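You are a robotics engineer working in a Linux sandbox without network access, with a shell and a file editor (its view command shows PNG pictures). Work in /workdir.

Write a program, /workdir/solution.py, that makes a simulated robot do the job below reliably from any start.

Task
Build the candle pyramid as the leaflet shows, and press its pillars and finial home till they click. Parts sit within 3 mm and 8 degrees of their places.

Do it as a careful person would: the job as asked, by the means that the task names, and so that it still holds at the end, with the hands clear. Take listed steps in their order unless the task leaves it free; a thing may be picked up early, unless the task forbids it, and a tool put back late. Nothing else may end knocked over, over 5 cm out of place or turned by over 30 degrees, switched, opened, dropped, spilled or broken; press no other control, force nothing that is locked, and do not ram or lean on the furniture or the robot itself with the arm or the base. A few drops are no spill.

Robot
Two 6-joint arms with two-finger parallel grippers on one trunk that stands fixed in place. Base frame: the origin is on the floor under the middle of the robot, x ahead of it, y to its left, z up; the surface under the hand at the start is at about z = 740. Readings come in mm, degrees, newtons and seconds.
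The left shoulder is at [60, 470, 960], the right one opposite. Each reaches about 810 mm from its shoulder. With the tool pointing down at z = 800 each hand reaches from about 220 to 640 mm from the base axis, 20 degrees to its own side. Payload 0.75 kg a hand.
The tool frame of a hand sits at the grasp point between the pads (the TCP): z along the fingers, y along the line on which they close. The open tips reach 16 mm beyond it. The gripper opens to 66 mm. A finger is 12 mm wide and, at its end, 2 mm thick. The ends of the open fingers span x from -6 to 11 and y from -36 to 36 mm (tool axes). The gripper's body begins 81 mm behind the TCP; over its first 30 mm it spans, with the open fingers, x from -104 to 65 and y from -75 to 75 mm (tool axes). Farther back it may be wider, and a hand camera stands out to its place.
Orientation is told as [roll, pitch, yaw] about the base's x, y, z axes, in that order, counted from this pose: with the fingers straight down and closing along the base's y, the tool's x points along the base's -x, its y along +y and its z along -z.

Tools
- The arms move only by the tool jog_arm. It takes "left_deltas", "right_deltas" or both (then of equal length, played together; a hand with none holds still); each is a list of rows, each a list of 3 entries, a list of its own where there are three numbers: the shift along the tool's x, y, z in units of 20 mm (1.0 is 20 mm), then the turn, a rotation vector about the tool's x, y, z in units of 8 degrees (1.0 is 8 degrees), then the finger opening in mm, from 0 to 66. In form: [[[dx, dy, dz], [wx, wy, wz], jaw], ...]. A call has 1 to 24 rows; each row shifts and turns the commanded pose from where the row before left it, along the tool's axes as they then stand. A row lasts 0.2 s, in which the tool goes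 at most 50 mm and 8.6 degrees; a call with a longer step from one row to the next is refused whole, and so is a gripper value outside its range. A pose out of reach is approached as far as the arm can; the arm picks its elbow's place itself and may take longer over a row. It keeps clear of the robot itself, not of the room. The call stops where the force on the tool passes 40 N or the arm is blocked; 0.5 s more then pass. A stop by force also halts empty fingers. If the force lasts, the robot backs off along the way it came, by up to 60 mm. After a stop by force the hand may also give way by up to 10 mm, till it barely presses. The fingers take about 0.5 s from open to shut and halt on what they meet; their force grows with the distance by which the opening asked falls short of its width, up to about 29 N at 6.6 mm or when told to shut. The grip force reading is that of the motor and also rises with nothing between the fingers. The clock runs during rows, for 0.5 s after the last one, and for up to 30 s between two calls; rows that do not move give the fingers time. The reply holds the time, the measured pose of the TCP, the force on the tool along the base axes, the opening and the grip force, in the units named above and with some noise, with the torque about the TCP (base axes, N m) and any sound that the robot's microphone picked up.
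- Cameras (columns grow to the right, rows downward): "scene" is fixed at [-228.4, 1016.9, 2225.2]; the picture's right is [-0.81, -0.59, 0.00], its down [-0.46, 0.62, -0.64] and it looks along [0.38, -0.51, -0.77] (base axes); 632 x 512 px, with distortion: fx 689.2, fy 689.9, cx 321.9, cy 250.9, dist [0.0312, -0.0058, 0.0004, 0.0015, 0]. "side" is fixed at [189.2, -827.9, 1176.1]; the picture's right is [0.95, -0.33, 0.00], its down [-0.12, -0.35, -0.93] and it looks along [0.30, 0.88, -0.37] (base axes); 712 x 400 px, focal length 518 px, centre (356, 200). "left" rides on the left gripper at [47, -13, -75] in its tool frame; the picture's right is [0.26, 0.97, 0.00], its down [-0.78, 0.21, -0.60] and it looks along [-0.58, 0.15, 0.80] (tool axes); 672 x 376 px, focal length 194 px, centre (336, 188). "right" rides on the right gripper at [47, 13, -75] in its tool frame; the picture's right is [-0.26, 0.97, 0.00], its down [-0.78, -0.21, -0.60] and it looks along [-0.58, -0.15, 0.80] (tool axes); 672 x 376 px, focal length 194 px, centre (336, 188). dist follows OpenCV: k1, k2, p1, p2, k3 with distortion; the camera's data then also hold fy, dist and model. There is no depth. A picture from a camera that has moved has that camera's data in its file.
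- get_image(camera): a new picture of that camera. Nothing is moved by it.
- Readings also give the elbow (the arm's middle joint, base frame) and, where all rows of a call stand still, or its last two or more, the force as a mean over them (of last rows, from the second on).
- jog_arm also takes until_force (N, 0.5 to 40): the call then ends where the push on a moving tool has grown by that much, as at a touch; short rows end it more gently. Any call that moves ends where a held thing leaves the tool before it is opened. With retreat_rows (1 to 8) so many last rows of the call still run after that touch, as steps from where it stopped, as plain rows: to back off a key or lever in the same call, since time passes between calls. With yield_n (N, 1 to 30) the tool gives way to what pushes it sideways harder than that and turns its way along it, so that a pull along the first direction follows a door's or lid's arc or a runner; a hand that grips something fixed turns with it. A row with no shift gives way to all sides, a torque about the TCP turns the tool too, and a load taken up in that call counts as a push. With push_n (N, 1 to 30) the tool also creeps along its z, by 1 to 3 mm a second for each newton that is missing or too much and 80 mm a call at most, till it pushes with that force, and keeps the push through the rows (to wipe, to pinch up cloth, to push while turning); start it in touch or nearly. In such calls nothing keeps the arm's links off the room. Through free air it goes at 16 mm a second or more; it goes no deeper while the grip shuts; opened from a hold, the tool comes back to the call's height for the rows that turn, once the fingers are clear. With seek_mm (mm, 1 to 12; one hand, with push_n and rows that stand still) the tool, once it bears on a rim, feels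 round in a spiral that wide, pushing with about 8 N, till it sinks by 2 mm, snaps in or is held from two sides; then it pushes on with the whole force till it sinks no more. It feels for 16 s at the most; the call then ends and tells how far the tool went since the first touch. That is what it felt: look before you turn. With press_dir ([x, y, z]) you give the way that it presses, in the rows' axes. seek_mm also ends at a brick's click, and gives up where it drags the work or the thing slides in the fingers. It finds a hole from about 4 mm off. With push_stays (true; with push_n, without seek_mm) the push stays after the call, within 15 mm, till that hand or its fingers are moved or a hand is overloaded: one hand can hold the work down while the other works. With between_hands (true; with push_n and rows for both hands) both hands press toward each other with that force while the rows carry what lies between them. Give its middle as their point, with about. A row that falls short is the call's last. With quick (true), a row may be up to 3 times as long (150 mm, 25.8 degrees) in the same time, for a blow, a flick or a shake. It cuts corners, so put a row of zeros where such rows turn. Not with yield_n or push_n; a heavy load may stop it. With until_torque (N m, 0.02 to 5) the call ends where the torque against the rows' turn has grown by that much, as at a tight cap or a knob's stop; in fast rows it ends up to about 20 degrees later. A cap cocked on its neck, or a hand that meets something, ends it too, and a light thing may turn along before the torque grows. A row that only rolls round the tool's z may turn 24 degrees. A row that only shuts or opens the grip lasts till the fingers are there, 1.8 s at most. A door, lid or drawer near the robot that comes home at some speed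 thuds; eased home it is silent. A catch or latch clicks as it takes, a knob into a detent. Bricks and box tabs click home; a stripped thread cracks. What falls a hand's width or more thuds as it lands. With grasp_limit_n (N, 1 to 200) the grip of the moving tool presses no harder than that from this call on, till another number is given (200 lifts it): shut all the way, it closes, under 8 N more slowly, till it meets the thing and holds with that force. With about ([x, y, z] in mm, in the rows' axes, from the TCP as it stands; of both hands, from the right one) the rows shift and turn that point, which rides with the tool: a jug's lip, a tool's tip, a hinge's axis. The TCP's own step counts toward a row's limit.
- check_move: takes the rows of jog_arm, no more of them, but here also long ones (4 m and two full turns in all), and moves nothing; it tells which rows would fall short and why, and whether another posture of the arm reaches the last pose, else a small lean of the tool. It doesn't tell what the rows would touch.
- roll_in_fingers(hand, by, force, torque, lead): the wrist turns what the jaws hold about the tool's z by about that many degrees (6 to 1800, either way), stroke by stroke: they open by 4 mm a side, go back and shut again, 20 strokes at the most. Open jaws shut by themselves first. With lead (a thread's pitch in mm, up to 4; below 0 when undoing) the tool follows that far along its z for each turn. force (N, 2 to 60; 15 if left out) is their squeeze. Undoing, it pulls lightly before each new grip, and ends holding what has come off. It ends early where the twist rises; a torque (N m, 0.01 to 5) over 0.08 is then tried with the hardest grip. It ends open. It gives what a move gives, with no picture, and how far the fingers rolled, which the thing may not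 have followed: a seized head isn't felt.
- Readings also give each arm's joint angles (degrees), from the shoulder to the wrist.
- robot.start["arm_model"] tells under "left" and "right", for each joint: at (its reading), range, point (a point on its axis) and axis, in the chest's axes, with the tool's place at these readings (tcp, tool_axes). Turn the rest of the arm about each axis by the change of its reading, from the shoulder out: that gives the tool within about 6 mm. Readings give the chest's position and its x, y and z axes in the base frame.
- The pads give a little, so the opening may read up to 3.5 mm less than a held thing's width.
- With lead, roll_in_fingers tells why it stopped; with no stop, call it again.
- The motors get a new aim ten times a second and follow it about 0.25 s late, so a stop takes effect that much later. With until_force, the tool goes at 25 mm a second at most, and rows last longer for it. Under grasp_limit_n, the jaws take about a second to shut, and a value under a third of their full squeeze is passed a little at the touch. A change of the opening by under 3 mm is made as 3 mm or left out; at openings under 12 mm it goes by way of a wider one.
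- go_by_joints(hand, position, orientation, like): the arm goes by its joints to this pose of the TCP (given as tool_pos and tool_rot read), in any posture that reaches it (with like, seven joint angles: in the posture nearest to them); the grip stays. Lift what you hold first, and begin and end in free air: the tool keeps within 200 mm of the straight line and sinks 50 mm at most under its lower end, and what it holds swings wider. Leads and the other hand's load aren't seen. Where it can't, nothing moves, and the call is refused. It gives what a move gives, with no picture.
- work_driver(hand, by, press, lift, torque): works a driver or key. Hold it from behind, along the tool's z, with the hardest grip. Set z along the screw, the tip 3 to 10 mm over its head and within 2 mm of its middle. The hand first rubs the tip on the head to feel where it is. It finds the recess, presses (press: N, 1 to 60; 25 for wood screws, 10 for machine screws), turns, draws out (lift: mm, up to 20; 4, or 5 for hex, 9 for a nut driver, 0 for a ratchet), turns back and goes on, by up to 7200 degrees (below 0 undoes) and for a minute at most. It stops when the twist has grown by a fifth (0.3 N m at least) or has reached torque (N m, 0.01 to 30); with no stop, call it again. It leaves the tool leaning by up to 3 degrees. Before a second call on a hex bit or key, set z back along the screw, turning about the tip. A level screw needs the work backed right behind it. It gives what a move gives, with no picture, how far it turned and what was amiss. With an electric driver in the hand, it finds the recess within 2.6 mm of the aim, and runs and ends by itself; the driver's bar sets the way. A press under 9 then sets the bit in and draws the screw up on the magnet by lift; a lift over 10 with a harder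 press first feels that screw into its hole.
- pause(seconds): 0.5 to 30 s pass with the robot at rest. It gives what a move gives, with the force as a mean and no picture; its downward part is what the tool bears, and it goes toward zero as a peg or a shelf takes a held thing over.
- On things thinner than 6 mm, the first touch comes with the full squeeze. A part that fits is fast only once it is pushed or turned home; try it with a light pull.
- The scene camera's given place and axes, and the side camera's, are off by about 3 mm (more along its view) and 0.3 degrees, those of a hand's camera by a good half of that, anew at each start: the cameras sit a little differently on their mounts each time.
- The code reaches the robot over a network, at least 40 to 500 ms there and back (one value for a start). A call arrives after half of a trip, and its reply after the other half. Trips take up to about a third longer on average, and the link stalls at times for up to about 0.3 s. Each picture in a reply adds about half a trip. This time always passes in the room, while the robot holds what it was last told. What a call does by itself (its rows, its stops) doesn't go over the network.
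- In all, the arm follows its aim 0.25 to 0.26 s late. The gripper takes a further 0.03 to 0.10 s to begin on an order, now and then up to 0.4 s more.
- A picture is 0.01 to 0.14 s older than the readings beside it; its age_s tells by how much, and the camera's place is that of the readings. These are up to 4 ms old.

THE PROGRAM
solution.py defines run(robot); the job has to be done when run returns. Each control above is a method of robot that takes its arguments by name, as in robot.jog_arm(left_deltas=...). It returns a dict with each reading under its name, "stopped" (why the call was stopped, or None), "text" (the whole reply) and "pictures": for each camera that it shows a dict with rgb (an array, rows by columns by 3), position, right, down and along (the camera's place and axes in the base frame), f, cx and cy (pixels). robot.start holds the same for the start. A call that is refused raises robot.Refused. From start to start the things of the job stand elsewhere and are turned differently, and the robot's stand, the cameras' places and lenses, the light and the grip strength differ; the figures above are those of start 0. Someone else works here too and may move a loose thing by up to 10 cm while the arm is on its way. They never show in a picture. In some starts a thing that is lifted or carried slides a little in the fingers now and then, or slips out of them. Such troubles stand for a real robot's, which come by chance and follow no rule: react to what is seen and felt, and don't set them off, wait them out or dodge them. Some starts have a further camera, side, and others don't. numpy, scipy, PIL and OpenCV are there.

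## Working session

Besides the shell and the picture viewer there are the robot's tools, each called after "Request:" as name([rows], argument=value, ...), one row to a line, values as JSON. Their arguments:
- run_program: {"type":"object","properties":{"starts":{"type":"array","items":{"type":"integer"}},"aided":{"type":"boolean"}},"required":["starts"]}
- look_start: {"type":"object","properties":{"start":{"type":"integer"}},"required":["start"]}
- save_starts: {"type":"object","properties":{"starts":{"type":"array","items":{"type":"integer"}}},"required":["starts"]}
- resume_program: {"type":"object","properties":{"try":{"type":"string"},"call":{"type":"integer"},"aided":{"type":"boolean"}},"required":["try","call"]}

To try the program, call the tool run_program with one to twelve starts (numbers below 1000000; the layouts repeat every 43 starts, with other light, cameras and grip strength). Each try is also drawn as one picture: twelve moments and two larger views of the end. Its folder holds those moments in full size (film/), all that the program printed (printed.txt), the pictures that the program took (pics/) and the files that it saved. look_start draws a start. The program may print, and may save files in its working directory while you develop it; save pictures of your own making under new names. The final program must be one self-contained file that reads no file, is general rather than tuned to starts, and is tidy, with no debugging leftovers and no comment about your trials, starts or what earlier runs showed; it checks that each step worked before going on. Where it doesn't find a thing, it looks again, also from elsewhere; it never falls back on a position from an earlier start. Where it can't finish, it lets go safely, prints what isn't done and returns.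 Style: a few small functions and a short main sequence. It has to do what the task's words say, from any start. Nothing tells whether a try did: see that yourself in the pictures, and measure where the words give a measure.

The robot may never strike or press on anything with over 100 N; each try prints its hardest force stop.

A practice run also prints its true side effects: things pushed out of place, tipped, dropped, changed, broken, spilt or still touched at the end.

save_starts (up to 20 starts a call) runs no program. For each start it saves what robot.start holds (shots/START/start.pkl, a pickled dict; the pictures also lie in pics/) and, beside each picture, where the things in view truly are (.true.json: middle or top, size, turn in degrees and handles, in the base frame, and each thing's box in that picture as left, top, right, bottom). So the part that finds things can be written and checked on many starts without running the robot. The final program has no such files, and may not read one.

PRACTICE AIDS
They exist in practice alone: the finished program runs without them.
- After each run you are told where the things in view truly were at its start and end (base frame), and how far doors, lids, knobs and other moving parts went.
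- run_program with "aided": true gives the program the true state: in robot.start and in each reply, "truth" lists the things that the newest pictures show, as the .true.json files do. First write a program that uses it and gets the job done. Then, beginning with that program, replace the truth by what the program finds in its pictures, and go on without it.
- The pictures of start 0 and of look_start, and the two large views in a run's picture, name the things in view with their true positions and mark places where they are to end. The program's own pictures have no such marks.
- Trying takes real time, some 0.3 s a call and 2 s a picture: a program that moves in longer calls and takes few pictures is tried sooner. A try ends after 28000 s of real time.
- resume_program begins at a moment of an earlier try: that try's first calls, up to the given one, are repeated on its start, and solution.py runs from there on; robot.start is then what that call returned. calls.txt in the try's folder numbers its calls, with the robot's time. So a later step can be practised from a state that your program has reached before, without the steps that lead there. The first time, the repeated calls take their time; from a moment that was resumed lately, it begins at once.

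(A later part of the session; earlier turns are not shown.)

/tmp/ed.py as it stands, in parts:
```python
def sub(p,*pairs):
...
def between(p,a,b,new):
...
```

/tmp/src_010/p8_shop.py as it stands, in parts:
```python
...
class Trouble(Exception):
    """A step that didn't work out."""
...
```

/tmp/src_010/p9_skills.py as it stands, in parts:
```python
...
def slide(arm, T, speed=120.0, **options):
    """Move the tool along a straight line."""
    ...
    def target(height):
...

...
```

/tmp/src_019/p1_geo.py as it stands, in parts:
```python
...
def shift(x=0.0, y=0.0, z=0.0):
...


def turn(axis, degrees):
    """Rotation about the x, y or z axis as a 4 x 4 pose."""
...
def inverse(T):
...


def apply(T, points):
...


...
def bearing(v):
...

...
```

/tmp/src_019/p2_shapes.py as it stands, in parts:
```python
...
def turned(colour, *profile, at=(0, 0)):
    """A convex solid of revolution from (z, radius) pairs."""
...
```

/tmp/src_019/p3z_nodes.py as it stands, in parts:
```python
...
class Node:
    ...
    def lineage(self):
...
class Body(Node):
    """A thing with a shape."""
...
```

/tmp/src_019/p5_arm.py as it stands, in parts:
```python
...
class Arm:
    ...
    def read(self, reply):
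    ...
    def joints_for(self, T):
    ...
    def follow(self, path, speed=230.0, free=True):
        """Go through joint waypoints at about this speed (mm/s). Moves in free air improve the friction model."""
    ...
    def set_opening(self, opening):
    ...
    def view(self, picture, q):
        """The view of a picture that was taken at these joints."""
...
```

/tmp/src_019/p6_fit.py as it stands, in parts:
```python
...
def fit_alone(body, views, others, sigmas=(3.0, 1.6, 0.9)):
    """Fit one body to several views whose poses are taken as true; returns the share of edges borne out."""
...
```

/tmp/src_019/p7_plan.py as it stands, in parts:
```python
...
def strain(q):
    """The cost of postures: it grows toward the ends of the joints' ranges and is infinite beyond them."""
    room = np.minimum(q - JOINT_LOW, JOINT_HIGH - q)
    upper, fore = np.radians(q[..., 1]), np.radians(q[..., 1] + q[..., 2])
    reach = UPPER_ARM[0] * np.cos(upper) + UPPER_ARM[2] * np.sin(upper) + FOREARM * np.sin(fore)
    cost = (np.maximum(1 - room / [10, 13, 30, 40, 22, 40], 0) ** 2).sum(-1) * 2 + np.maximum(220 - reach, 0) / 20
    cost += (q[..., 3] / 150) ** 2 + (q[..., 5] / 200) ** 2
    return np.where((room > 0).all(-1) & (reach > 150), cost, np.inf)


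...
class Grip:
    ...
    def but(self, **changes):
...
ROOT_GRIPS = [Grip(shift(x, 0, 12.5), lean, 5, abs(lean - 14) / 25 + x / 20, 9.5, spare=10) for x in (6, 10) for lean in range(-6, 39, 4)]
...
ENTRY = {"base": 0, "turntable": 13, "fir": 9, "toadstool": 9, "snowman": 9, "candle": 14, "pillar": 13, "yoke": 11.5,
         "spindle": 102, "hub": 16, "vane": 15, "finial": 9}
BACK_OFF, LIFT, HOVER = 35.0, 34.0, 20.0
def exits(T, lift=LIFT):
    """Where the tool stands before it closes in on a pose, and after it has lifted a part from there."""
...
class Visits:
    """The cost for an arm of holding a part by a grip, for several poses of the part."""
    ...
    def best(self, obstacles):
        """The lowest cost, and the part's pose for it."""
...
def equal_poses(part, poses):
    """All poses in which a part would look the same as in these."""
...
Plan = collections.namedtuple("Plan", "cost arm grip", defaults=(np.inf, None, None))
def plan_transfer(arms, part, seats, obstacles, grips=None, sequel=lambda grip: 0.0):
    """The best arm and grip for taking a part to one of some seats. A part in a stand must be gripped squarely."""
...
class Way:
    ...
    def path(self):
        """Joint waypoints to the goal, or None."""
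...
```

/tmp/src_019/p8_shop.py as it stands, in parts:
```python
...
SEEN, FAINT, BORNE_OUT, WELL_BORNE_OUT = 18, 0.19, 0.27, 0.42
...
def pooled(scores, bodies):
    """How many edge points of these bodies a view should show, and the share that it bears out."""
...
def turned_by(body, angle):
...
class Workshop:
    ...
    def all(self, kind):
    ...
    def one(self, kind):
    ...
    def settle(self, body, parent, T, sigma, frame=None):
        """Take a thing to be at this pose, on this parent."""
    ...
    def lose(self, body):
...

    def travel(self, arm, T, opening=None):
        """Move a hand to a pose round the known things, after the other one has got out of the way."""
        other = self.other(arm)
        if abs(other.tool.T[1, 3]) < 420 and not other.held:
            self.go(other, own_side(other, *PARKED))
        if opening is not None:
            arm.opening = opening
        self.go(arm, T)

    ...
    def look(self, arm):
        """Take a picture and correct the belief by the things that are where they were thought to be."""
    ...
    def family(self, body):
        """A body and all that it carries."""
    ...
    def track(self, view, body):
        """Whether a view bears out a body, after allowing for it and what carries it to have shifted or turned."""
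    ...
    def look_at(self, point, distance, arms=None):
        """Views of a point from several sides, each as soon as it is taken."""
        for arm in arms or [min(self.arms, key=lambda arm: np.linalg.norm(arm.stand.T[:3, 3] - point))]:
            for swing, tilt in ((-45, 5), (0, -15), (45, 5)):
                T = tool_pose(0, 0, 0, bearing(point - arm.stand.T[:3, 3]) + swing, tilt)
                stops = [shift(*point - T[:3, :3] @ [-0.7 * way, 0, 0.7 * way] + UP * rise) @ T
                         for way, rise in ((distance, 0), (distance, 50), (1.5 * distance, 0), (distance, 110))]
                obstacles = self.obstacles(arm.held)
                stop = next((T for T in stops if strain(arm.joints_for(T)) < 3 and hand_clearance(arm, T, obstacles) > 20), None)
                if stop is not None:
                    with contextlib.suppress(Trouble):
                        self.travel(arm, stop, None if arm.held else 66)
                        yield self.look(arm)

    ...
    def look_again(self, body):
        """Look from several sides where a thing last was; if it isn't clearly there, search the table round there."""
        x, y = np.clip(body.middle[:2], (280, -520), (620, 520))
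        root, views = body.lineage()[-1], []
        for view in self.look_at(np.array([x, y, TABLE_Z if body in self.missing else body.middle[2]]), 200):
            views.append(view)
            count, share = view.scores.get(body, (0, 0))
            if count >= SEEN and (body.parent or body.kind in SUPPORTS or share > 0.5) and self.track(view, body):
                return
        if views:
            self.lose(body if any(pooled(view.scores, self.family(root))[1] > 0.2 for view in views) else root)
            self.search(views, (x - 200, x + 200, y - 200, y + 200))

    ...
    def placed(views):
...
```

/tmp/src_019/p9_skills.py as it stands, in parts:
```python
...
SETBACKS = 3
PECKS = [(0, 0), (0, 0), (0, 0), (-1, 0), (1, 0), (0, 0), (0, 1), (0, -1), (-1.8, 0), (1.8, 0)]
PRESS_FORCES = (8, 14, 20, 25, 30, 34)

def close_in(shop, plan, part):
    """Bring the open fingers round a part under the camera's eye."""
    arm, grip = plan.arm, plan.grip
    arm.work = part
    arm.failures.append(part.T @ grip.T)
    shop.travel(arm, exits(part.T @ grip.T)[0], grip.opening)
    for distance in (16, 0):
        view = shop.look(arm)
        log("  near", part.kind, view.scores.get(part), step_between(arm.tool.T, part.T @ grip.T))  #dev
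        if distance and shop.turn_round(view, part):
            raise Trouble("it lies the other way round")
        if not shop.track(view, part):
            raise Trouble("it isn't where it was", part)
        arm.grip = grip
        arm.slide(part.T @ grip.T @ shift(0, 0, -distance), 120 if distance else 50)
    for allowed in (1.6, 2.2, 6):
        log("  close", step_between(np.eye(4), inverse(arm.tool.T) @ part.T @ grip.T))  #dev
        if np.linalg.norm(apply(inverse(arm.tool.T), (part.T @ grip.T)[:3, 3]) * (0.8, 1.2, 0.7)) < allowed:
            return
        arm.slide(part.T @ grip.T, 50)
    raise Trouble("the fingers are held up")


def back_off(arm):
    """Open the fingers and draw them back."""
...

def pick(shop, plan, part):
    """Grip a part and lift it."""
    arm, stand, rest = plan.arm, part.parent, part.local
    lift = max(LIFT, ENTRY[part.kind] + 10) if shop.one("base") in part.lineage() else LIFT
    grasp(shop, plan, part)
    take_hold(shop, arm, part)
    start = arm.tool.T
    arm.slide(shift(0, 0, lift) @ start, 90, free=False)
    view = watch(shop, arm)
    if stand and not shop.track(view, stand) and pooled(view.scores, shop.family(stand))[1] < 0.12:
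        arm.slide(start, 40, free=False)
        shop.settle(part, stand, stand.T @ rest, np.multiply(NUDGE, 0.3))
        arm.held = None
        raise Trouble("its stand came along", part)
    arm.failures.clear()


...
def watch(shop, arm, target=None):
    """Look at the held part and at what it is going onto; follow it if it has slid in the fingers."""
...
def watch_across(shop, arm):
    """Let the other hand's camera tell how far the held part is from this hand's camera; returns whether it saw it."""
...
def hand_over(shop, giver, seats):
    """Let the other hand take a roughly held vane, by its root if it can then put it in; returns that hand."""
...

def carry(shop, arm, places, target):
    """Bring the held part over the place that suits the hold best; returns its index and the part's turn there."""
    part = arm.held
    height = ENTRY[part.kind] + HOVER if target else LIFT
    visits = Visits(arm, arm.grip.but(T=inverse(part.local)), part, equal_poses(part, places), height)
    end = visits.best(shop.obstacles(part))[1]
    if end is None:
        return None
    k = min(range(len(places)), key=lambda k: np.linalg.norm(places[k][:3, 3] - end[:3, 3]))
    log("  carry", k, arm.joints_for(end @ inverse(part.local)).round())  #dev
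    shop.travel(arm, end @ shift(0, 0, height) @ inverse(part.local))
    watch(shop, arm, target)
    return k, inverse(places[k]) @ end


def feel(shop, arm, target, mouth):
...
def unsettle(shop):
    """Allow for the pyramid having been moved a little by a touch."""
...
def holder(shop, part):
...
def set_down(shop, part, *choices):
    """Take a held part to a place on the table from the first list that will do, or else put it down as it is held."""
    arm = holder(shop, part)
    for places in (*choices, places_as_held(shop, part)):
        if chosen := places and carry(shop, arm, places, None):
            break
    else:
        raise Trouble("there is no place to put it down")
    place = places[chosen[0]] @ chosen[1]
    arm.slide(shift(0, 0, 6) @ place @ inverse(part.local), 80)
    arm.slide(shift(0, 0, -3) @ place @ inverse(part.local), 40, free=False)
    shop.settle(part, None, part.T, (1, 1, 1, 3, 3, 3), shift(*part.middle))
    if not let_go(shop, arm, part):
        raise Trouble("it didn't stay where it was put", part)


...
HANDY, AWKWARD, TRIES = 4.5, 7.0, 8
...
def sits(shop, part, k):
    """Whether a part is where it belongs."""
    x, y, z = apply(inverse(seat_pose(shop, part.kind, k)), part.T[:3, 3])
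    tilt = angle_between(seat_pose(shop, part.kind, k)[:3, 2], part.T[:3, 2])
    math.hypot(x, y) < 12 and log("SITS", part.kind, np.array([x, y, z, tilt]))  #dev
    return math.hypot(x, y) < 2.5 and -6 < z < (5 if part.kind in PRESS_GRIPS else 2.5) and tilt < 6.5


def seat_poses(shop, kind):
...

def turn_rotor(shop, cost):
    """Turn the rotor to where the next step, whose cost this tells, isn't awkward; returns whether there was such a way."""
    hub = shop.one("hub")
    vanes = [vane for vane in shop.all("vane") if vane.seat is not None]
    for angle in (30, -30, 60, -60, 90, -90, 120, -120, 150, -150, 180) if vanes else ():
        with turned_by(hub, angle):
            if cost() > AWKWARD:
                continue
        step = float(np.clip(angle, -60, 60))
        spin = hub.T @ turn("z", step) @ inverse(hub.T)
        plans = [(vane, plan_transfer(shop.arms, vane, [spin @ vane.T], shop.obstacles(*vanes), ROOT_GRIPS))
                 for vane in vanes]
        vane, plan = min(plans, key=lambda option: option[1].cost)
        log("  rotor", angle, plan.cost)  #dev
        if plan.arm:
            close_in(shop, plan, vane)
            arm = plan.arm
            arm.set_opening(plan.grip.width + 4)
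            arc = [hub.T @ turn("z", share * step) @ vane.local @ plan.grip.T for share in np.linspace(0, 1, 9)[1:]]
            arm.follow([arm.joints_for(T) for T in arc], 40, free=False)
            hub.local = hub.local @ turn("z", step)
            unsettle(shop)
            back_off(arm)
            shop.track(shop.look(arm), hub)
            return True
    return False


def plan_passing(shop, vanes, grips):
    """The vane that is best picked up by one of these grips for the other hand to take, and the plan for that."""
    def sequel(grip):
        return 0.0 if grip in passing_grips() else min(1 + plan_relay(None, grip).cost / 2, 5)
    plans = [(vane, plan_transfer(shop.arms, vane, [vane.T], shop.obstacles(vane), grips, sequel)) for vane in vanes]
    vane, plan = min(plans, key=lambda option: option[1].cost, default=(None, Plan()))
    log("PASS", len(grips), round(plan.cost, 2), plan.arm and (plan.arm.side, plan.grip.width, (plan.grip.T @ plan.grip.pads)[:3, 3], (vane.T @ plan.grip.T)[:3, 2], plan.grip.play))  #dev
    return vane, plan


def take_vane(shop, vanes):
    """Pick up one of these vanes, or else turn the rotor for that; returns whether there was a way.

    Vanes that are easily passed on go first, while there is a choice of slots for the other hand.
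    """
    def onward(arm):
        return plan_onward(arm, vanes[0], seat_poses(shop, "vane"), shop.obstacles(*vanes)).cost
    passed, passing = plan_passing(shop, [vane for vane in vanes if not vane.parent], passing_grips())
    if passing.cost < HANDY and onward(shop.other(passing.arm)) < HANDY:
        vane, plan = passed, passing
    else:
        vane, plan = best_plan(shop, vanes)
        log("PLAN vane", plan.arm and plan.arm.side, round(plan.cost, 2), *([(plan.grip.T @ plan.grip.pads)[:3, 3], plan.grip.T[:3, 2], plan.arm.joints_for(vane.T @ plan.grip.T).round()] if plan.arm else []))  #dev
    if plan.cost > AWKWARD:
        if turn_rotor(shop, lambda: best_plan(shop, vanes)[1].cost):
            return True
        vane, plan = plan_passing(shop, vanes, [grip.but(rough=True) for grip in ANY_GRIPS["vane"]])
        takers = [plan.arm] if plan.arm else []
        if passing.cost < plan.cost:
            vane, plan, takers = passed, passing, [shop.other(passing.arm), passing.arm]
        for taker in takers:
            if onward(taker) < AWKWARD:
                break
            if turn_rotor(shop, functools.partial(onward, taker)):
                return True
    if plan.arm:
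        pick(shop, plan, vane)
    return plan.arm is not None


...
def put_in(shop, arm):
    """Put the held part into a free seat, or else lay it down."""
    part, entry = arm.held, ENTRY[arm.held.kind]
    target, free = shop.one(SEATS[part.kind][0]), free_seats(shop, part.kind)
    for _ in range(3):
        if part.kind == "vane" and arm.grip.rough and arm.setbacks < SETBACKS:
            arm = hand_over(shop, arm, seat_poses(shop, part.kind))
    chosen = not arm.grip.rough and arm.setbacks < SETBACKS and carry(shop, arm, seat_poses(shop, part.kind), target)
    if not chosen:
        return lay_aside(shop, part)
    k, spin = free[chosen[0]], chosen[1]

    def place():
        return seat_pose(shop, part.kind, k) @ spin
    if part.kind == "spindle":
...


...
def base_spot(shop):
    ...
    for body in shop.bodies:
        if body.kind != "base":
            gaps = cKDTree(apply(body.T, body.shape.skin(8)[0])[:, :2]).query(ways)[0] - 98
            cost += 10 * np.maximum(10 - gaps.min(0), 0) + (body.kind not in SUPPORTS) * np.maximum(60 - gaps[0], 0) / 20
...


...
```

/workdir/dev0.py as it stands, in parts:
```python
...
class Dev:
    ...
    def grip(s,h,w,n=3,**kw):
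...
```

```bash
cd /workdir; cat /tmp/ed.py; cat > /tmp/e1.py <<'EOF'
import sys;sys.path.insert(0,'/tmp')
from ed import *
S='/workdir/src/p9_skills.py';W='/workdir/src/p8_shop.py';P='/workdir/src/p7_plan.py'
sub(S,
("""    shop.travel(arm, exits(part.T @ grip.T)[0], grip.opening)
""","""    shop.travel(arm, exits(part.T @ grip.T)[0], grip.opening, part)
"""),
("""        if not shop.track(view, part):
            raise Trouble("it isn't where it was", part)
""","""        if not shop.track(view, part) and (distance or pooled(view.scores, [part])[1] < FAINT):
            raise Trouble("it isn't where it was", part)
"""),
("""def pick(shop, plan, part):
""",'''def came_along(shop, view, stand, point):
    """Whether a view shows a stand to have been lifted at this point, by a part that sticks in it."""
    if pooled(view.scores, [stand])[1] > WELL_BORNE_OUT:
        return False
    hinge = shift(*point) @ turn("z", bearing(stand.middle - point))
    guesses = [Body(stand.kind, shift(0, 0, rise) @ hinge @ turn("y", slope) @ inverse(hinge) @ stand.T)
               for rise, slope in ((0, 0), (30, 0), (30, 6))]
    others = [body for body in shop.bodies if stand not in body.lineage()]
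    scores = [fit_alone(guess, shop.placed([view]), others, (8, 5, 3, 1.6, 0.9)) for guess in guesses]
    rise = apply(guesses[np.argmax(scores)].T @ inverse(stand.T), point)[2] - point[2]
    log("  along?", np.round(scores, 2), round(rise, 1))  #dev
    return max(scores) > BORNE_OUT and rise > 10


def pick(shop, plan, part):
'''),
("""    if stand and not shop.track(view, stand) and pooled(view.scores, shop.family(stand))[1] < 0.12:
""","""    if stand and (came_along(shop, view, stand, (stand.T @ rest)[:3, 3])
                  or not shop.track(view, stand) and pooled(view.scores, shop.family(stand))[1] < 0.12):
"""),
("""def carry(shop, arm, places, target):
    \"\"\"Bring the held part over the place that suits the hold best; returns its index and the part's turn there.\"\"\"
    part = arm.held
    height = ENTRY[part.kind] + HOVER if target else LIFT
    visits = Visits(arm, arm.grip.but(T=inverse(part.local)), part, equal_poses(part, places), height)
    end = visits.best(shop.obstacles(part))[1]
    if end is None:
        return None
""",'''def plan_carry(shop, arm, places, height):
    """The cost of bringing the held part down from this height to the place that suits the hold best, and its pose there."""
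    part = arm.held
    visits = Visits(arm, arm.grip.but(T=inverse(part.local)), part, equal_poses(part, places), height)
    return visits.best(shop.obstacles(part))


def carry(shop, arm, places, target):
    """Bring the held part over one of some places; returns its index and the part's turn there, or None."""
    part = arm.held
    height = ENTRY[part.kind] + HOVER if target else LIFT
    end = plan_carry(shop, arm, places, height)[1]
    if end is None:
        return None
'''),
("""    shop.travel(arm, end @ shift(0, 0, height) @ inverse(part.local))
""","""    shop.travel(arm, shift(0, 0, height) @ end @ inverse(part.local))
"""),
("""                watch(shop, arm, target)
                if not tries and (peck in (2, 5) or not on_rim and peck < 2):
                    watch_across(shop, arm)
""","""                unseen = watch(shop, arm, target).scores.get(target, (0,))[0] < SEEN and target.kind != "spindle"
                if unseen or not tries and (peck > 1 or not on_rim):
                    watch_across(shop, arm)
"""),
("""PECKS = [(0, 0), (0, 0), (0, 0), (-1, 0), (1, 0), (0, 0), (0, 1), (0, -1), (-1.8, 0), (1.8, 0)]
""","""PECKS = [(0, 0), (0, 0), (0, 0), (0, 0), (-1, 0), (0, 1), (0, -1), (1, 0), (-1.8, 0), (0, 0)]
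"""),
("""    shop.settle(part, None, part.T, (1, 1, 1, 3, 3, 3), shift(*part.middle))
""","""    if arm.force[2] > 10:
        arm.slide(shift(0, 0, 0.5) @ arm.tool.T, 40, free=False)
    shop.settle(part, None, part.T, (1, 1, 1, 3, 3, 3), shift(*part.middle))
"""),
("return math.hypot(x, y) < 2.5 and","return math.hypot(x, y) < 4.5 and"),
("""        if body.kind != "base":
            gaps""","""        if body.kind != "base" and not holder(shop, body):
            gaps"""),
)
between(S,'def turn_rotor(shop, cost):','def plan_passing(','''def spin_rotor(shop, angle):
    """Turn the rotor by one of its vanes, with a free hand; returns whether there was a way."""
    hub = shop.one("hub")
    vanes = [vane for vane in shop.all("vane") if vane.seat is not None]
    arms, spin = [arm for arm in shop.arms if not arm.held], hub.T @ turn("z", angle) @ inverse(hub.T)
    obstacles = shop.obstacles(*vanes, *(arm.held for arm in shop.arms))
    plans = [(vane, plan_transfer(arms, vane, [spin @ vane.T], obstacles, ROOT_GRIPS)) for vane in vanes]
    vane, plan = min(plans, key=lambda option: option[1].cost, default=(None, Plan()))
    log("  rotor", angle, plan.cost)  #dev
    if arm := plan.arm:
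        close_in(shop, plan, vane)
        arm.set_opening(plan.grip.width + 4)
        arc = [hub.T @ turn("z", share * angle) @ vane.local @ plan.grip.T for share in np.linspace(0, 1, 9)[1:]]
        arm.follow([arm.joints_for(T) for T in arc], 40, free=False)
        hub.local = hub.local @ turn("z", angle)
        unsettle(shop)
        back_off(arm)
        shop.track(shop.look(arm), hub)
    return arm is not None


def turn_rotor(shop, cost):
    """Turn the rotor toward where the next step, whose cost this tells, is clearly easier; returns whether it was turned."""
    costs, enough = {}, min(cost() - 2, AWKWARD + 2)
    for angle in (30, -30, 60, -60, 90, -90, 120, -120, 150, -150, 180):
        if abs(angle) / 60 < min(costs.values(), default=np.inf) - 2:
            with turned_by(shop.one("hub"), angle):
                if (then := cost()) < enough:
                    costs[angle] = then + abs(angle) / 60
    log("  turns", round(enough, 1), {k: round(v, 1) for k, v in costs.items()})  #dev
    steps = dict.fromkeys(float(np.clip(angle, -60, 60)) for angle in sorted(costs, key=costs.get))
    return any(spin_rotor(shop, step) for step in steps)


''')
sub(S,
("""            if onward(taker) < AWKWARD:
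                break
""","""            if onward(taker) < AWKWARD - 1.5:
                break
"""),
("""            arm = hand_over(shop, arm, seat_poses(shop, part.kind))
""","""            arm = hand_over(shop, arm, seat_poses(shop, part.kind))

    def cost():
        return plan_carry(shop, arm, seat_poses(shop, part.kind), entry + HOVER)[0]
    if part.kind == "vane" and not arm.grip.rough and cost() > AWKWARD and turn_rotor(shop, cost):
        return None
"""),
)
sub(W,
('''    def travel(self, arm, T, opening=None):
        """Move a hand to a pose round the known things, after the other one has got out of the way."""
        other = self.other(arm)
        if abs(other.tool.T[1, 3]) < 420 and not other.held:
''','''    def travel(self, arm, T, opening=None, wanted=None):
        """Move a hand to a pose round the known things. The other one makes way first, unless it holds what is wanted."""
        other = self.other(arm)
        if abs(other.tool.T[1, 3]) < 420 and not (wanted and other.held is wanted):
'''),
('''        """Views of a point from several sides, each as soon as it is taken."""
        for arm in arms or [min(self.arms, key=lambda arm: np.linalg.norm(arm.stand.T[:3, 3] - point))]:
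''','''        """Views of a point from several sides, each as soon as it is taken; by default by a near and free hand."""
        for arm in arms or [min(self.arms, key=lambda arm: np.linalg.norm(arm.stand.T[:3, 3] - point) + 300 * bool(arm.held))]:
'''),
('''        if views:
            self.lose(''','''        if views and (not body.parent or any(pooled(view.scores, [body])[0] >= SEEN for view in views)):
            self.lose('''),
)
sub(P,
("""    cost += (q[..., 3] / 150) ** 2 + (q[..., 5] / 200) ** 2
""","""    cost += (np.maximum(36 - q[..., 2], 0) / 8) ** 2 + (q[..., 3] / 150) ** 2 + (q[..., 5] / 200) ** 2
"""))
EOF
python3 /tmp/e1.py; sed -n '/^def put_in/,/^def fit_part/p' src/p9_skills.py | head -24
```

```text
def sub(p,*pairs):
    p='/workdir/src/'+p;s=open(p).read()
    for a,b in pairs:
        assert s.count(a)==1,(p,a,s.count(a))
        s=s.replace(a,b)
    open(p,'w').write(s)
def between(p,a,b,new):
    p='/workdir/src/'+p;s=open(p).read();i=s.index(a);j=s.index(b,i) if b else len(s)
    open(p,'w').write(s[:i]+new+s[j:])
def put_in(shop, arm):
    """Put the held part into a free seat, or else lay it down."""
    part, entry = arm.held, ENTRY[arm.held.kind]
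    target, free = shop.one(SEATS[part.kind][0]), free_seats(shop, part.kind)
    for _ in range(3):
        if part.kind == "vane" and arm.grip.rough and arm.setbacks < SETBACKS:
            arm = hand_over(shop, arm, seat_poses(shop, part.kind))
    chosen = not arm.grip.rough and arm.setbacks < SETBACKS and carry(shop, arm, seat_poses(shop, part.kind), target)
    if not chosen:
        return lay_aside(shop, part)
    k, spin = free[chosen[0]], chosen[1]

    def place():
        return seat_pose(shop, part.kind, k) @ spin
    if part.kind == "spindle":
        thread(shop, arm, shop.one("yoke"), place, entry, last=False)
    thread(shop, arm, target, place, 19.5 if part.kind == "spindle" else entry, last=True)
    proud = 1.5 * (part.kind in PRESS_GRIPS and not part.clicked)
    lean = 0.4 if part.kind in ("spindle", "yoke") else 1.5
    shop.settle(part, carrier(shop, part.kind), place() @ shift(0, 0, proud),
                (0.4, 0.4, 1 + proud / 2, lean, lean, lean), place() @ shift(0, 0, entry))
    unsettle(shop)
    if not let_go(shop, arm, part):
        raise Trouble("it didn't stay in its place", part)Traceback (most recent call last):
  File "/tmp/e1.py", line 4, in <module>
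    sub(S,
    ~~~^^^
    ("""    shop.travel(arm, exits(part.T @ grip.T)[0], grip.opening)
    ^^^^^^^^^^^^^^^^^^^^^^^^^^^^^^^^^^^^^^^^^^^^^^^^^^^^^^^^^^^^^^^^^
    ...<72 lines>...
                gaps"""),
                ^^^^^^^^^
    )
    ^
  File "/tmp/ed.py", line 2, in sub
    p='/workdir/src/'+p;s=open(p).read()
                          ~~~~^^^
FileNotFoundError: [Errno 2] No such file or directory: '/workdir/src//workdir/src/p9_skills.py'
```

```bash
cd /workdir; python3 - <<'EOF'
s=open('/tmp/e1.py').read()
s=s.replace("S='/workdir/src/p9_skills.py';W='/workdir/src/p8_shop.py';P='/workdir/src/p7_plan.py'","S='p9_skills.py';W='p8_shop.py';P='p7_plan.py'")
i=s.index('("""            arm = hand_over(shop, arm, seat_poses(shop, part.kind))');j=s.index('sub(W,')
s=s[:i]+'''("""    for _ in range(3):
        if part.kind == "vane" and arm.grip.rough and arm.setbacks < SETBACKS:
            arm = hand_over(shop, arm, seat_poses(shop, part.kind))
    chosen = not arm.grip.rough""","""    if part.kind == "vane":
        arm = ready_vane(shop, arm)
    chosen = not arm.grip.rough"""),
("""def put_in(shop, arm):
""",\'\'\'def ready_vane(shop, arm):
    """Pass a held vane between the hands and turn the rotor till it can be put in; returns the hand that then holds it."""
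    def cost():
        return plan_carry(shop, arm, seat_poses(shop, "vane"), ENTRY["vane"] + HOVER)[0]
    for _ in range(3):
        if arm.grip.rough and arm.setbacks < SETBACKS:
            arm = hand_over(shop, arm, seat_poses(shop, "vane"))
    for _ in range(3):
        if arm.grip.rough or arm.setbacks >= SETBACKS or cost() < AWKWARD or not turn_rotor(shop, cost):
            break
    return arm


def put_in(shop, arm):
\'\'\'),
)
'''+s[j:]
open('/tmp/e1.py','w').write(s)
EOF
python3 /tmp/e1.py && cd /tmp && export OMP_NUM_THREADS=1 OPENBLAS_NUM_THREADS=1 && cat ms.py && (python3 t19.py "[22,1,6,19,35,10,4]" "TROUBLE,rotor,turns,handier,PASS,onward,PLAN vane" > m1.txt 2>&1 & python3 t19.py "[2,17,18,23,29,31,38]" "TROUBLE,rotor,turns,handier,PASS,onward,PLAN vane" > m2.txt 2>&1; wait); python3 ms.py m1.txt; python3 ms.py m2.txt
```

```text
import sys,re
for f in sys.argv[1:]:
    o=[]
    for l in open(f):
        if l.startswith('=='): print(l.strip().split(' cpu')[0],l.split('cpu')[1].split('[')[0],' '.join(o));o=[]
        elif ' rotor ' in l: o.append('R%s'%l.split()[2])
        elif ' onward ' in l: o.append('>%s%s'%(l.split()[2][0],l.split('(')[1].split(',')[0] if '(' in l else 'X'))
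        elif 'TROUBLE' in l: o.append('T!')
        elif 'handier' in l and float(l.split()[-2] if l.split()[-2]!='inf' else 99)<9: o.append('h'+l.split()[2][:3])
        elif 'PLAN vane' in l and '9.5' in l.split('[')[1 if '[' in l else 0] and float(l.split()[4])<7: o.append('END')
        elif 'Trace' in l or 'Error' in l: print(l)
== 22 None  40 sim 768 calls 361  >r5 END R-30.0 R60.0 R60.0 R30.0 >r1.6 >l5
== 1 None  44 sim 771 calls 357  R-60.0 R-60.0 R-60.0 >r1.6 >l5 hfin
== 6 None  47 sim 780 calls 363  >r5 END R-30.0 R60.0 R60.0 hfin
== 19 None  61 sim 1010 calls 445  END R30.0 R60.0 END R-60.0 >r1.6 >l10 >r5 >r1.6 >l10 >r5 >r10 >l1.6 >r10 R30.0 >l1.6 >r5
== 35 None  23 sim 693 calls 326  END >r1.6 >l5
== 10 None  24 sim 700 calls 324  >r1.6 >l5
== 4 None  29 sim 743 calls 344  >r1.6 >l5 >r1.6 >l5
== 2 None  35 sim 706 calls 332  R-30.0 >r1.6 >l5
== 17 None  30 sim 730 calls 340  END END R30.0 R60.0 R-60.0 R-60.0
== 18 None  67 sim 819 calls 373  R-60.0 >r1.6 >l5 R30.0 >r5 hfin hfin
== 23 None  43 sim 677 calls 321  
== 29 None  24 sim 693 calls 324  >r1.6 >l5
== 31 None  27 sim 647 calls 308  
== 38 None  39 sim 787 calls 369  END R-60.0 R30.0 R-60.0 R-60.0 R-60.0 T! R-60.0
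```

```bash
cd /tmp; awk '/^== 31/{f=1;next} f' m2.txt | cut -c1-150 | tail -32; echo; awk '/^== 6 /{f=1;next} /^== 19/{f=0} f' m1.txt | cut -c1-140 | tail -42
```

```text
19.6   turns 9.0 {30: 4.3, -30: 4.6, 60: 8.2, -60: 4.4, 90: 5.6, -90: 4.0, 120: 9.2, -120: 4.3}
19.7   rotor -60.0 3.3923613105631674
19.8 PASS 250 inf None
20.2 PLAN vane left 3.44 [ 6.  -0.  12.5] [ 0.62  0.   -0.79] [  1.  48.  78. -44.  67. 120.]
20.5 PASS 250 inf None
20.9 PLAN vane left 7.65 [10.  -0.  12.5] [ 0.37  0.   -0.93] [ -5.  36.  94. -30.  54. 111.]
25.1   turns 5.6 {30: 4.6, -30: 4.9, 90: 5.9, -90: 5.6, 150: 6.6, -150: 6.9}
25.4   rotor 30.0 2.079016324050616
25.6 PASS 250 inf None
26.0 PLAN vane left 4.14 [10.  -0.  12.5] [-0.1   0.   -0.99] [-20.  23. 116.   6.  43.  71.]
26.4 PASS 250 inf None
26.6 PLAN vane left 8.33 [10.  -0.  12.5] [ 0.37  0.   -0.93] [ -5.  36.  94. -30.  54. 111.]
28.7   turns 6.3 {-60: 5.4, 120: 6.2, -120: 6.2, 180: 7.4}
29.0   rotor -60.0 2.0641052215090996
29.1 PASS 250 inf None
29.3 PLAN vane left 4.44 [10.  -0.  12.5] [-0.1   0.   -0.99] [-18.  29. 105.   6.  48.  74.]
29.7 PASS 250 inf None
29.8 PLAN vane left 8.09 [10.  -0.  12.5] [ 0.37  0.   -0.93] [ -5.  36.  94. -30.  54. 111.]
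30.5   turns 6.1 {-120: 6.4, 180: 7.2}
31.0   rotor -60.0 2.546986898074696
31.1 PASS 250 inf None
31.2 PLAN vane None inf
31.9   turns 9.0 {60: 9.1, -60: 5.4, 90: 9.1, 120: 10.3, -120: 6.2}
32.4   rotor -60.0 2.689513756702722
32.5 TROUBLE vane 6 the fingers are held up
32.5 PASS 250 inf None
32.6 PLAN vane None inf
33.4   turns 9.0 {60: 9.1, -60: 5.4, 90: 9.1, -120: 6.2}
33.8   rotor -60.0 4.399517584151751
34.0 PASS 250 inf None
34.1 PLAN vane left 4.45 [10.  -0.  12.5] [-0.1   0.   -0.99] [-17.  36.  92.   5.  54.  76.]
== 38 None cpu 39 sim 787 calls 369 [407.94 -23.88]

28.8 PASS 250 inf None
29.0 PLAN vane left 10.49 [10.   0.  12.5] [ 0.37  0.   -0.93] [ -8.  38.  91. -31.  48.  95.]
32.0   turns 8.5 {-60: 9.3, -90: 8.6, -120: 8.8, 150: 9.1, -150: 9.2, 180: 9.7}
32.2   rotor -60.0 2.9879888317581633
32.2 PASS 250 inf None
32.5 PLAN vane left 8.28 [10.   0.  12.5] [ 0.37  0.   -0.93] [ -8.  38.  91. -31.  48.  95.]
35.9   turns 6.3 {}
39.3 PASS 1586 2.86 ('left', 5, array([ 6. ,  0. , 12.5]), array([ 0.03, -0.24, -0.97]), 1.0)
39.6   turns 5.7 {}
39.8   onward right 1.36 (1.6, array([66.  , -4.65,  7.21]), array([-0.  ,  0.77,  0.63]), 25.0)
40.2   onward left 1.6 (10, array([ 0.,  0., -9.]), array([-0.  , -0.81,  0.59]), 25.0)
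40.7   onward right 2.65 (5, array([10. ,  0. , 12.5]), array([ 0.17,  0.  , -0.98]), 10.829624555562235)
41.3 PASS 250 inf None
41.4 PLAN vane left 8.34 [10.   0.  12.5] [ 0.37  0.   -0.93] [-12.  26. 115. -39.  37. 101.]
43.0   turns 6.3 {}
44.9 PASS 1586 2.89 ('left', 5, array([ 6. ,  0. , 12.5]), array([ 0.03, -0.24, -0.97]), 1.0)
45.1   turns 5.7 {}
45.2   onward right 1.36 (1.6, array([66.  , -4.65,  7.21]), array([0.  , 0.77, 0.63]), 25.0)
45.8   onward left 1.6 (10, array([ 0.,  0., -9.]), array([-0.  , -0.81,  0.59]), 25.0)
46.4   onward right 2.51 (5, array([10. ,  0. , 12.5]), array([-0.03,  0.  , -1.  ]), 10.594576525784452)
47.2 PASS 250 inf None
47.3 PLAN vane None inf
47.7   turns 9.0 {}
48.9 PASS 1586 2.48 ('left', 1.6, array([50.  ,  4.65, 14.79]), array([-0.73, -0.3 , -0.62]), 3)
49.0   turns 9.0 {}
49.1   onward right 1.83 (10, array([ 0.,  0., -9.]), array([-0.  , -0.81,  0.59]), 12.780620747684324)
49.6   onward left 0.03 (1.6, array([66.  , -4.65,  7.21]), array([-0.21,  0.76,  0.62]), 25.0)
51.4   onward right 1.6 (10, array([ 0.,  0., -9.]), array([-0.  , -0.81,  0.59]), 25.0)
53.3 PASS 250 2.3 ('right', 10, array([ 0., -0., -9.]), array([ 0.11,  0.11, -0.99]), 3)
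53.3 PLAN vane None inf
53.6   turns 9.0 {}
54.6 PASS 1586 3.36 ('right', 10, array([ 0., -0., -9.]), array([-0.11, -0.11, -0.99]), 3)
54.7   turns 9.0 {}
54.8   turns 9.0 {30: 3.2, -30: 3.8, 60: 3.2, -60: 3.3}
55.2   rotor 30.0 1.8721345073211348
55.5 PASS 250 2.3 ('right', 10, array([ 0., -0., -9.]), array([ 0.11,  0.11, -0.99]), 3)
55.5 PLAN vane None inf
55.8   turns 9.0 {}
56.8 PASS 1586 3.36 ('right', 10, array([ 0., -0., -9.]), array([-0.11, -0.11, -0.99]), 3)
56.9   turns 9.0 {}
57.1   onward left 0.25 (1.6, array([66.  , -4.65,  7.21]), array([-0.21,  0.76,  0.62]), 25.0)
57.7   onward right 2.66 (5, array([10. ,  0. , 12.5]), array([-0.03,  0.  , -1.  ]), 25.0)
```

```bash
cd /workdir; ls; wc -l src/*; cat devsol.py; cat build.py
```

```text
__pycache__
arm.pkl
armfit.py
ba.pkl
ba.py
build.py
coldata.pkl
coldata2.pkl
colours.json
colours_012.json
colours_old.json
dev0.py
dev16.py
dev17.py
dev18.py
devsol.py
fric.py
gain.pkl
kin.py
lib.py
pics
rec.py
runs
shots
solution.py
src
start0
tools.py
traincol.py
v
vt.py
    65 src/p1_geo.py
   117 src/p2_shapes.py
    58 src/p3_parts.txt
   105 src/p3z_nodes.py
   206 src/p4_view.py
   237 src/p5_arm.py
   300 src/p6_fit.py
   330 src/p7_plan.py
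   355 src/p8_shop.py
   777 src/p9_skills.py
  2550 total
import sys; sys.path.insert(0,'/workdir')
import lib
from lib import *
from rec import Rec
import traceback,time
_press=lib.press_home
def press(shop,part):
    part.presses=getattr(part,'presses',0)+1
    try: _press(shop,part)
    finally:
        if part.presses>=3: part.clicked=True
lib.G['press_home']=press
_build=lib.build
def build(shop):
    while (r:=_build(shop)) and r.split()[0] in ('fir','toadstool','snowman','candle','vane') and r.split()[0] not in DEV['skip']:
        log('GIVING UP',r);DEV['skip'].append(r.split()[0]);lib.clear_hands(shop)
        for b in list(shop.missing): shop.missing.remove(b);shop.things.remove(b)
    return r
lib.G['build']=build
_step=lib.dev_step
def step(shop,name):
    _step(shop,name)
    if time.time()-DEV['R'].t0>DEV['limit']: raise TimeoutError
lib.G['dev_step']=step
def run(robot):
    R=DEV['R']=Rec(robot);start=int(os.getcwd().split('start')[-1])
    DEV['skip']=[];DEV['limit']=100*60
    try: lib.run(R)
    except Exception: R.pr(traceback.format_exc())
    print('ok',R.t)
"""joins src/ into one self-contained file"""
import os,re,json,sys,numpy as np
def src(n): return open('/workdir/src/'+n).read()
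HEAD='''"""Builds the candle pyramid.

The two hand cameras compare what they see with solid models of the parts. One Kalman filter holds the poses of
all things and the errors of both arms, so every picture improves both. Grips and paths are planned on the
same models, and each step is checked by sight, by the fingers' opening, by how far a part sinks and by its click.
"""
import collections
import contextlib
import copy
import functools
import itertools
import math
import re

import cv2
import numpy as np
from scipy.spatial import cKDTree
from scipy.spatial.transform import Rotation

'''
def build(dev=False):
    names='TABLE, BOARD, WOOD, BLADE, WHITE, RED, GREEN, BRASS, HOLE, BLACK'.split(', ')
    C=json.load(open('/workdir/colours.json'))
    def num(x,d): return ('%.*f'%(d,x)).rstrip('0').rstrip('.').replace('-0','0') if abs(x)<0.5*10**-d else ('%.*f'%(d,x)).rstrip('0').rstrip('.')
    def tup(v,d): return '('+', '.join(num(x,d) or '0' for x in v)+')'
    col='# Colour class, mean of colour_features and root of its inverse covariance.\nCOLOURS = [\n'+''.join('    (%s, %s, (%s)),\n'%(names[c],tup(m,3),', '.join(tup(r,2) for r in root)) for c,m,root in C)+']\n'
    RGB=np.array([(150,172,150),(85,45,25),(205,175,105),(205,195,150),(200,195,188),(160,30,25),(25,80,35),(170,120,30),(45,30,15),(22,22,20)],float)
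    col+='LIGHTNESS = np.array([%s])\nPIXEL_OFFSET = 0.5\n'%', '.join('%.2f'%x for x in [*np.log(RGB.mean(1)),5])
    parts=[src('p1_geo.py'),src('p2_shapes.py'),src('p3_parts.txt').replace('~','').rstrip()+'\nSOLIDS["other finger"] = mirrored(SOLIDS["finger"])\nSHAPES = {kind: Shape(solids) for kind, solids in SOLIDS.items()}\n',src('p3z_nodes.py')]
    v=src('p4_view.py').replace('\n\n\ndef colour_features','\n'+col+'\n\ndef colour_features',1).replace('def table_gain','COLOUR_FIT = colour_table()\nLENIENT_FIT = lenient_table()\n\n\ndef table_gain',1)
    parts+=[v]+[src(n) for n in sorted(os.listdir('/workdir/src')) if n>'p5' and n.endswith('.py')]
    text=HEAD+'\n\n\n'.join(p.strip('\n') for p in parts)+'\n'
    if not dev: text=''.join(l for l in text.splitlines(True) if not l.rstrip().endswith('#dev'))
    text=re.sub(r'\n{4,}','\n\n\n',text)
    return text
if __name__=='__main__':
    open(sys.argv[1],'w').write(build())
```

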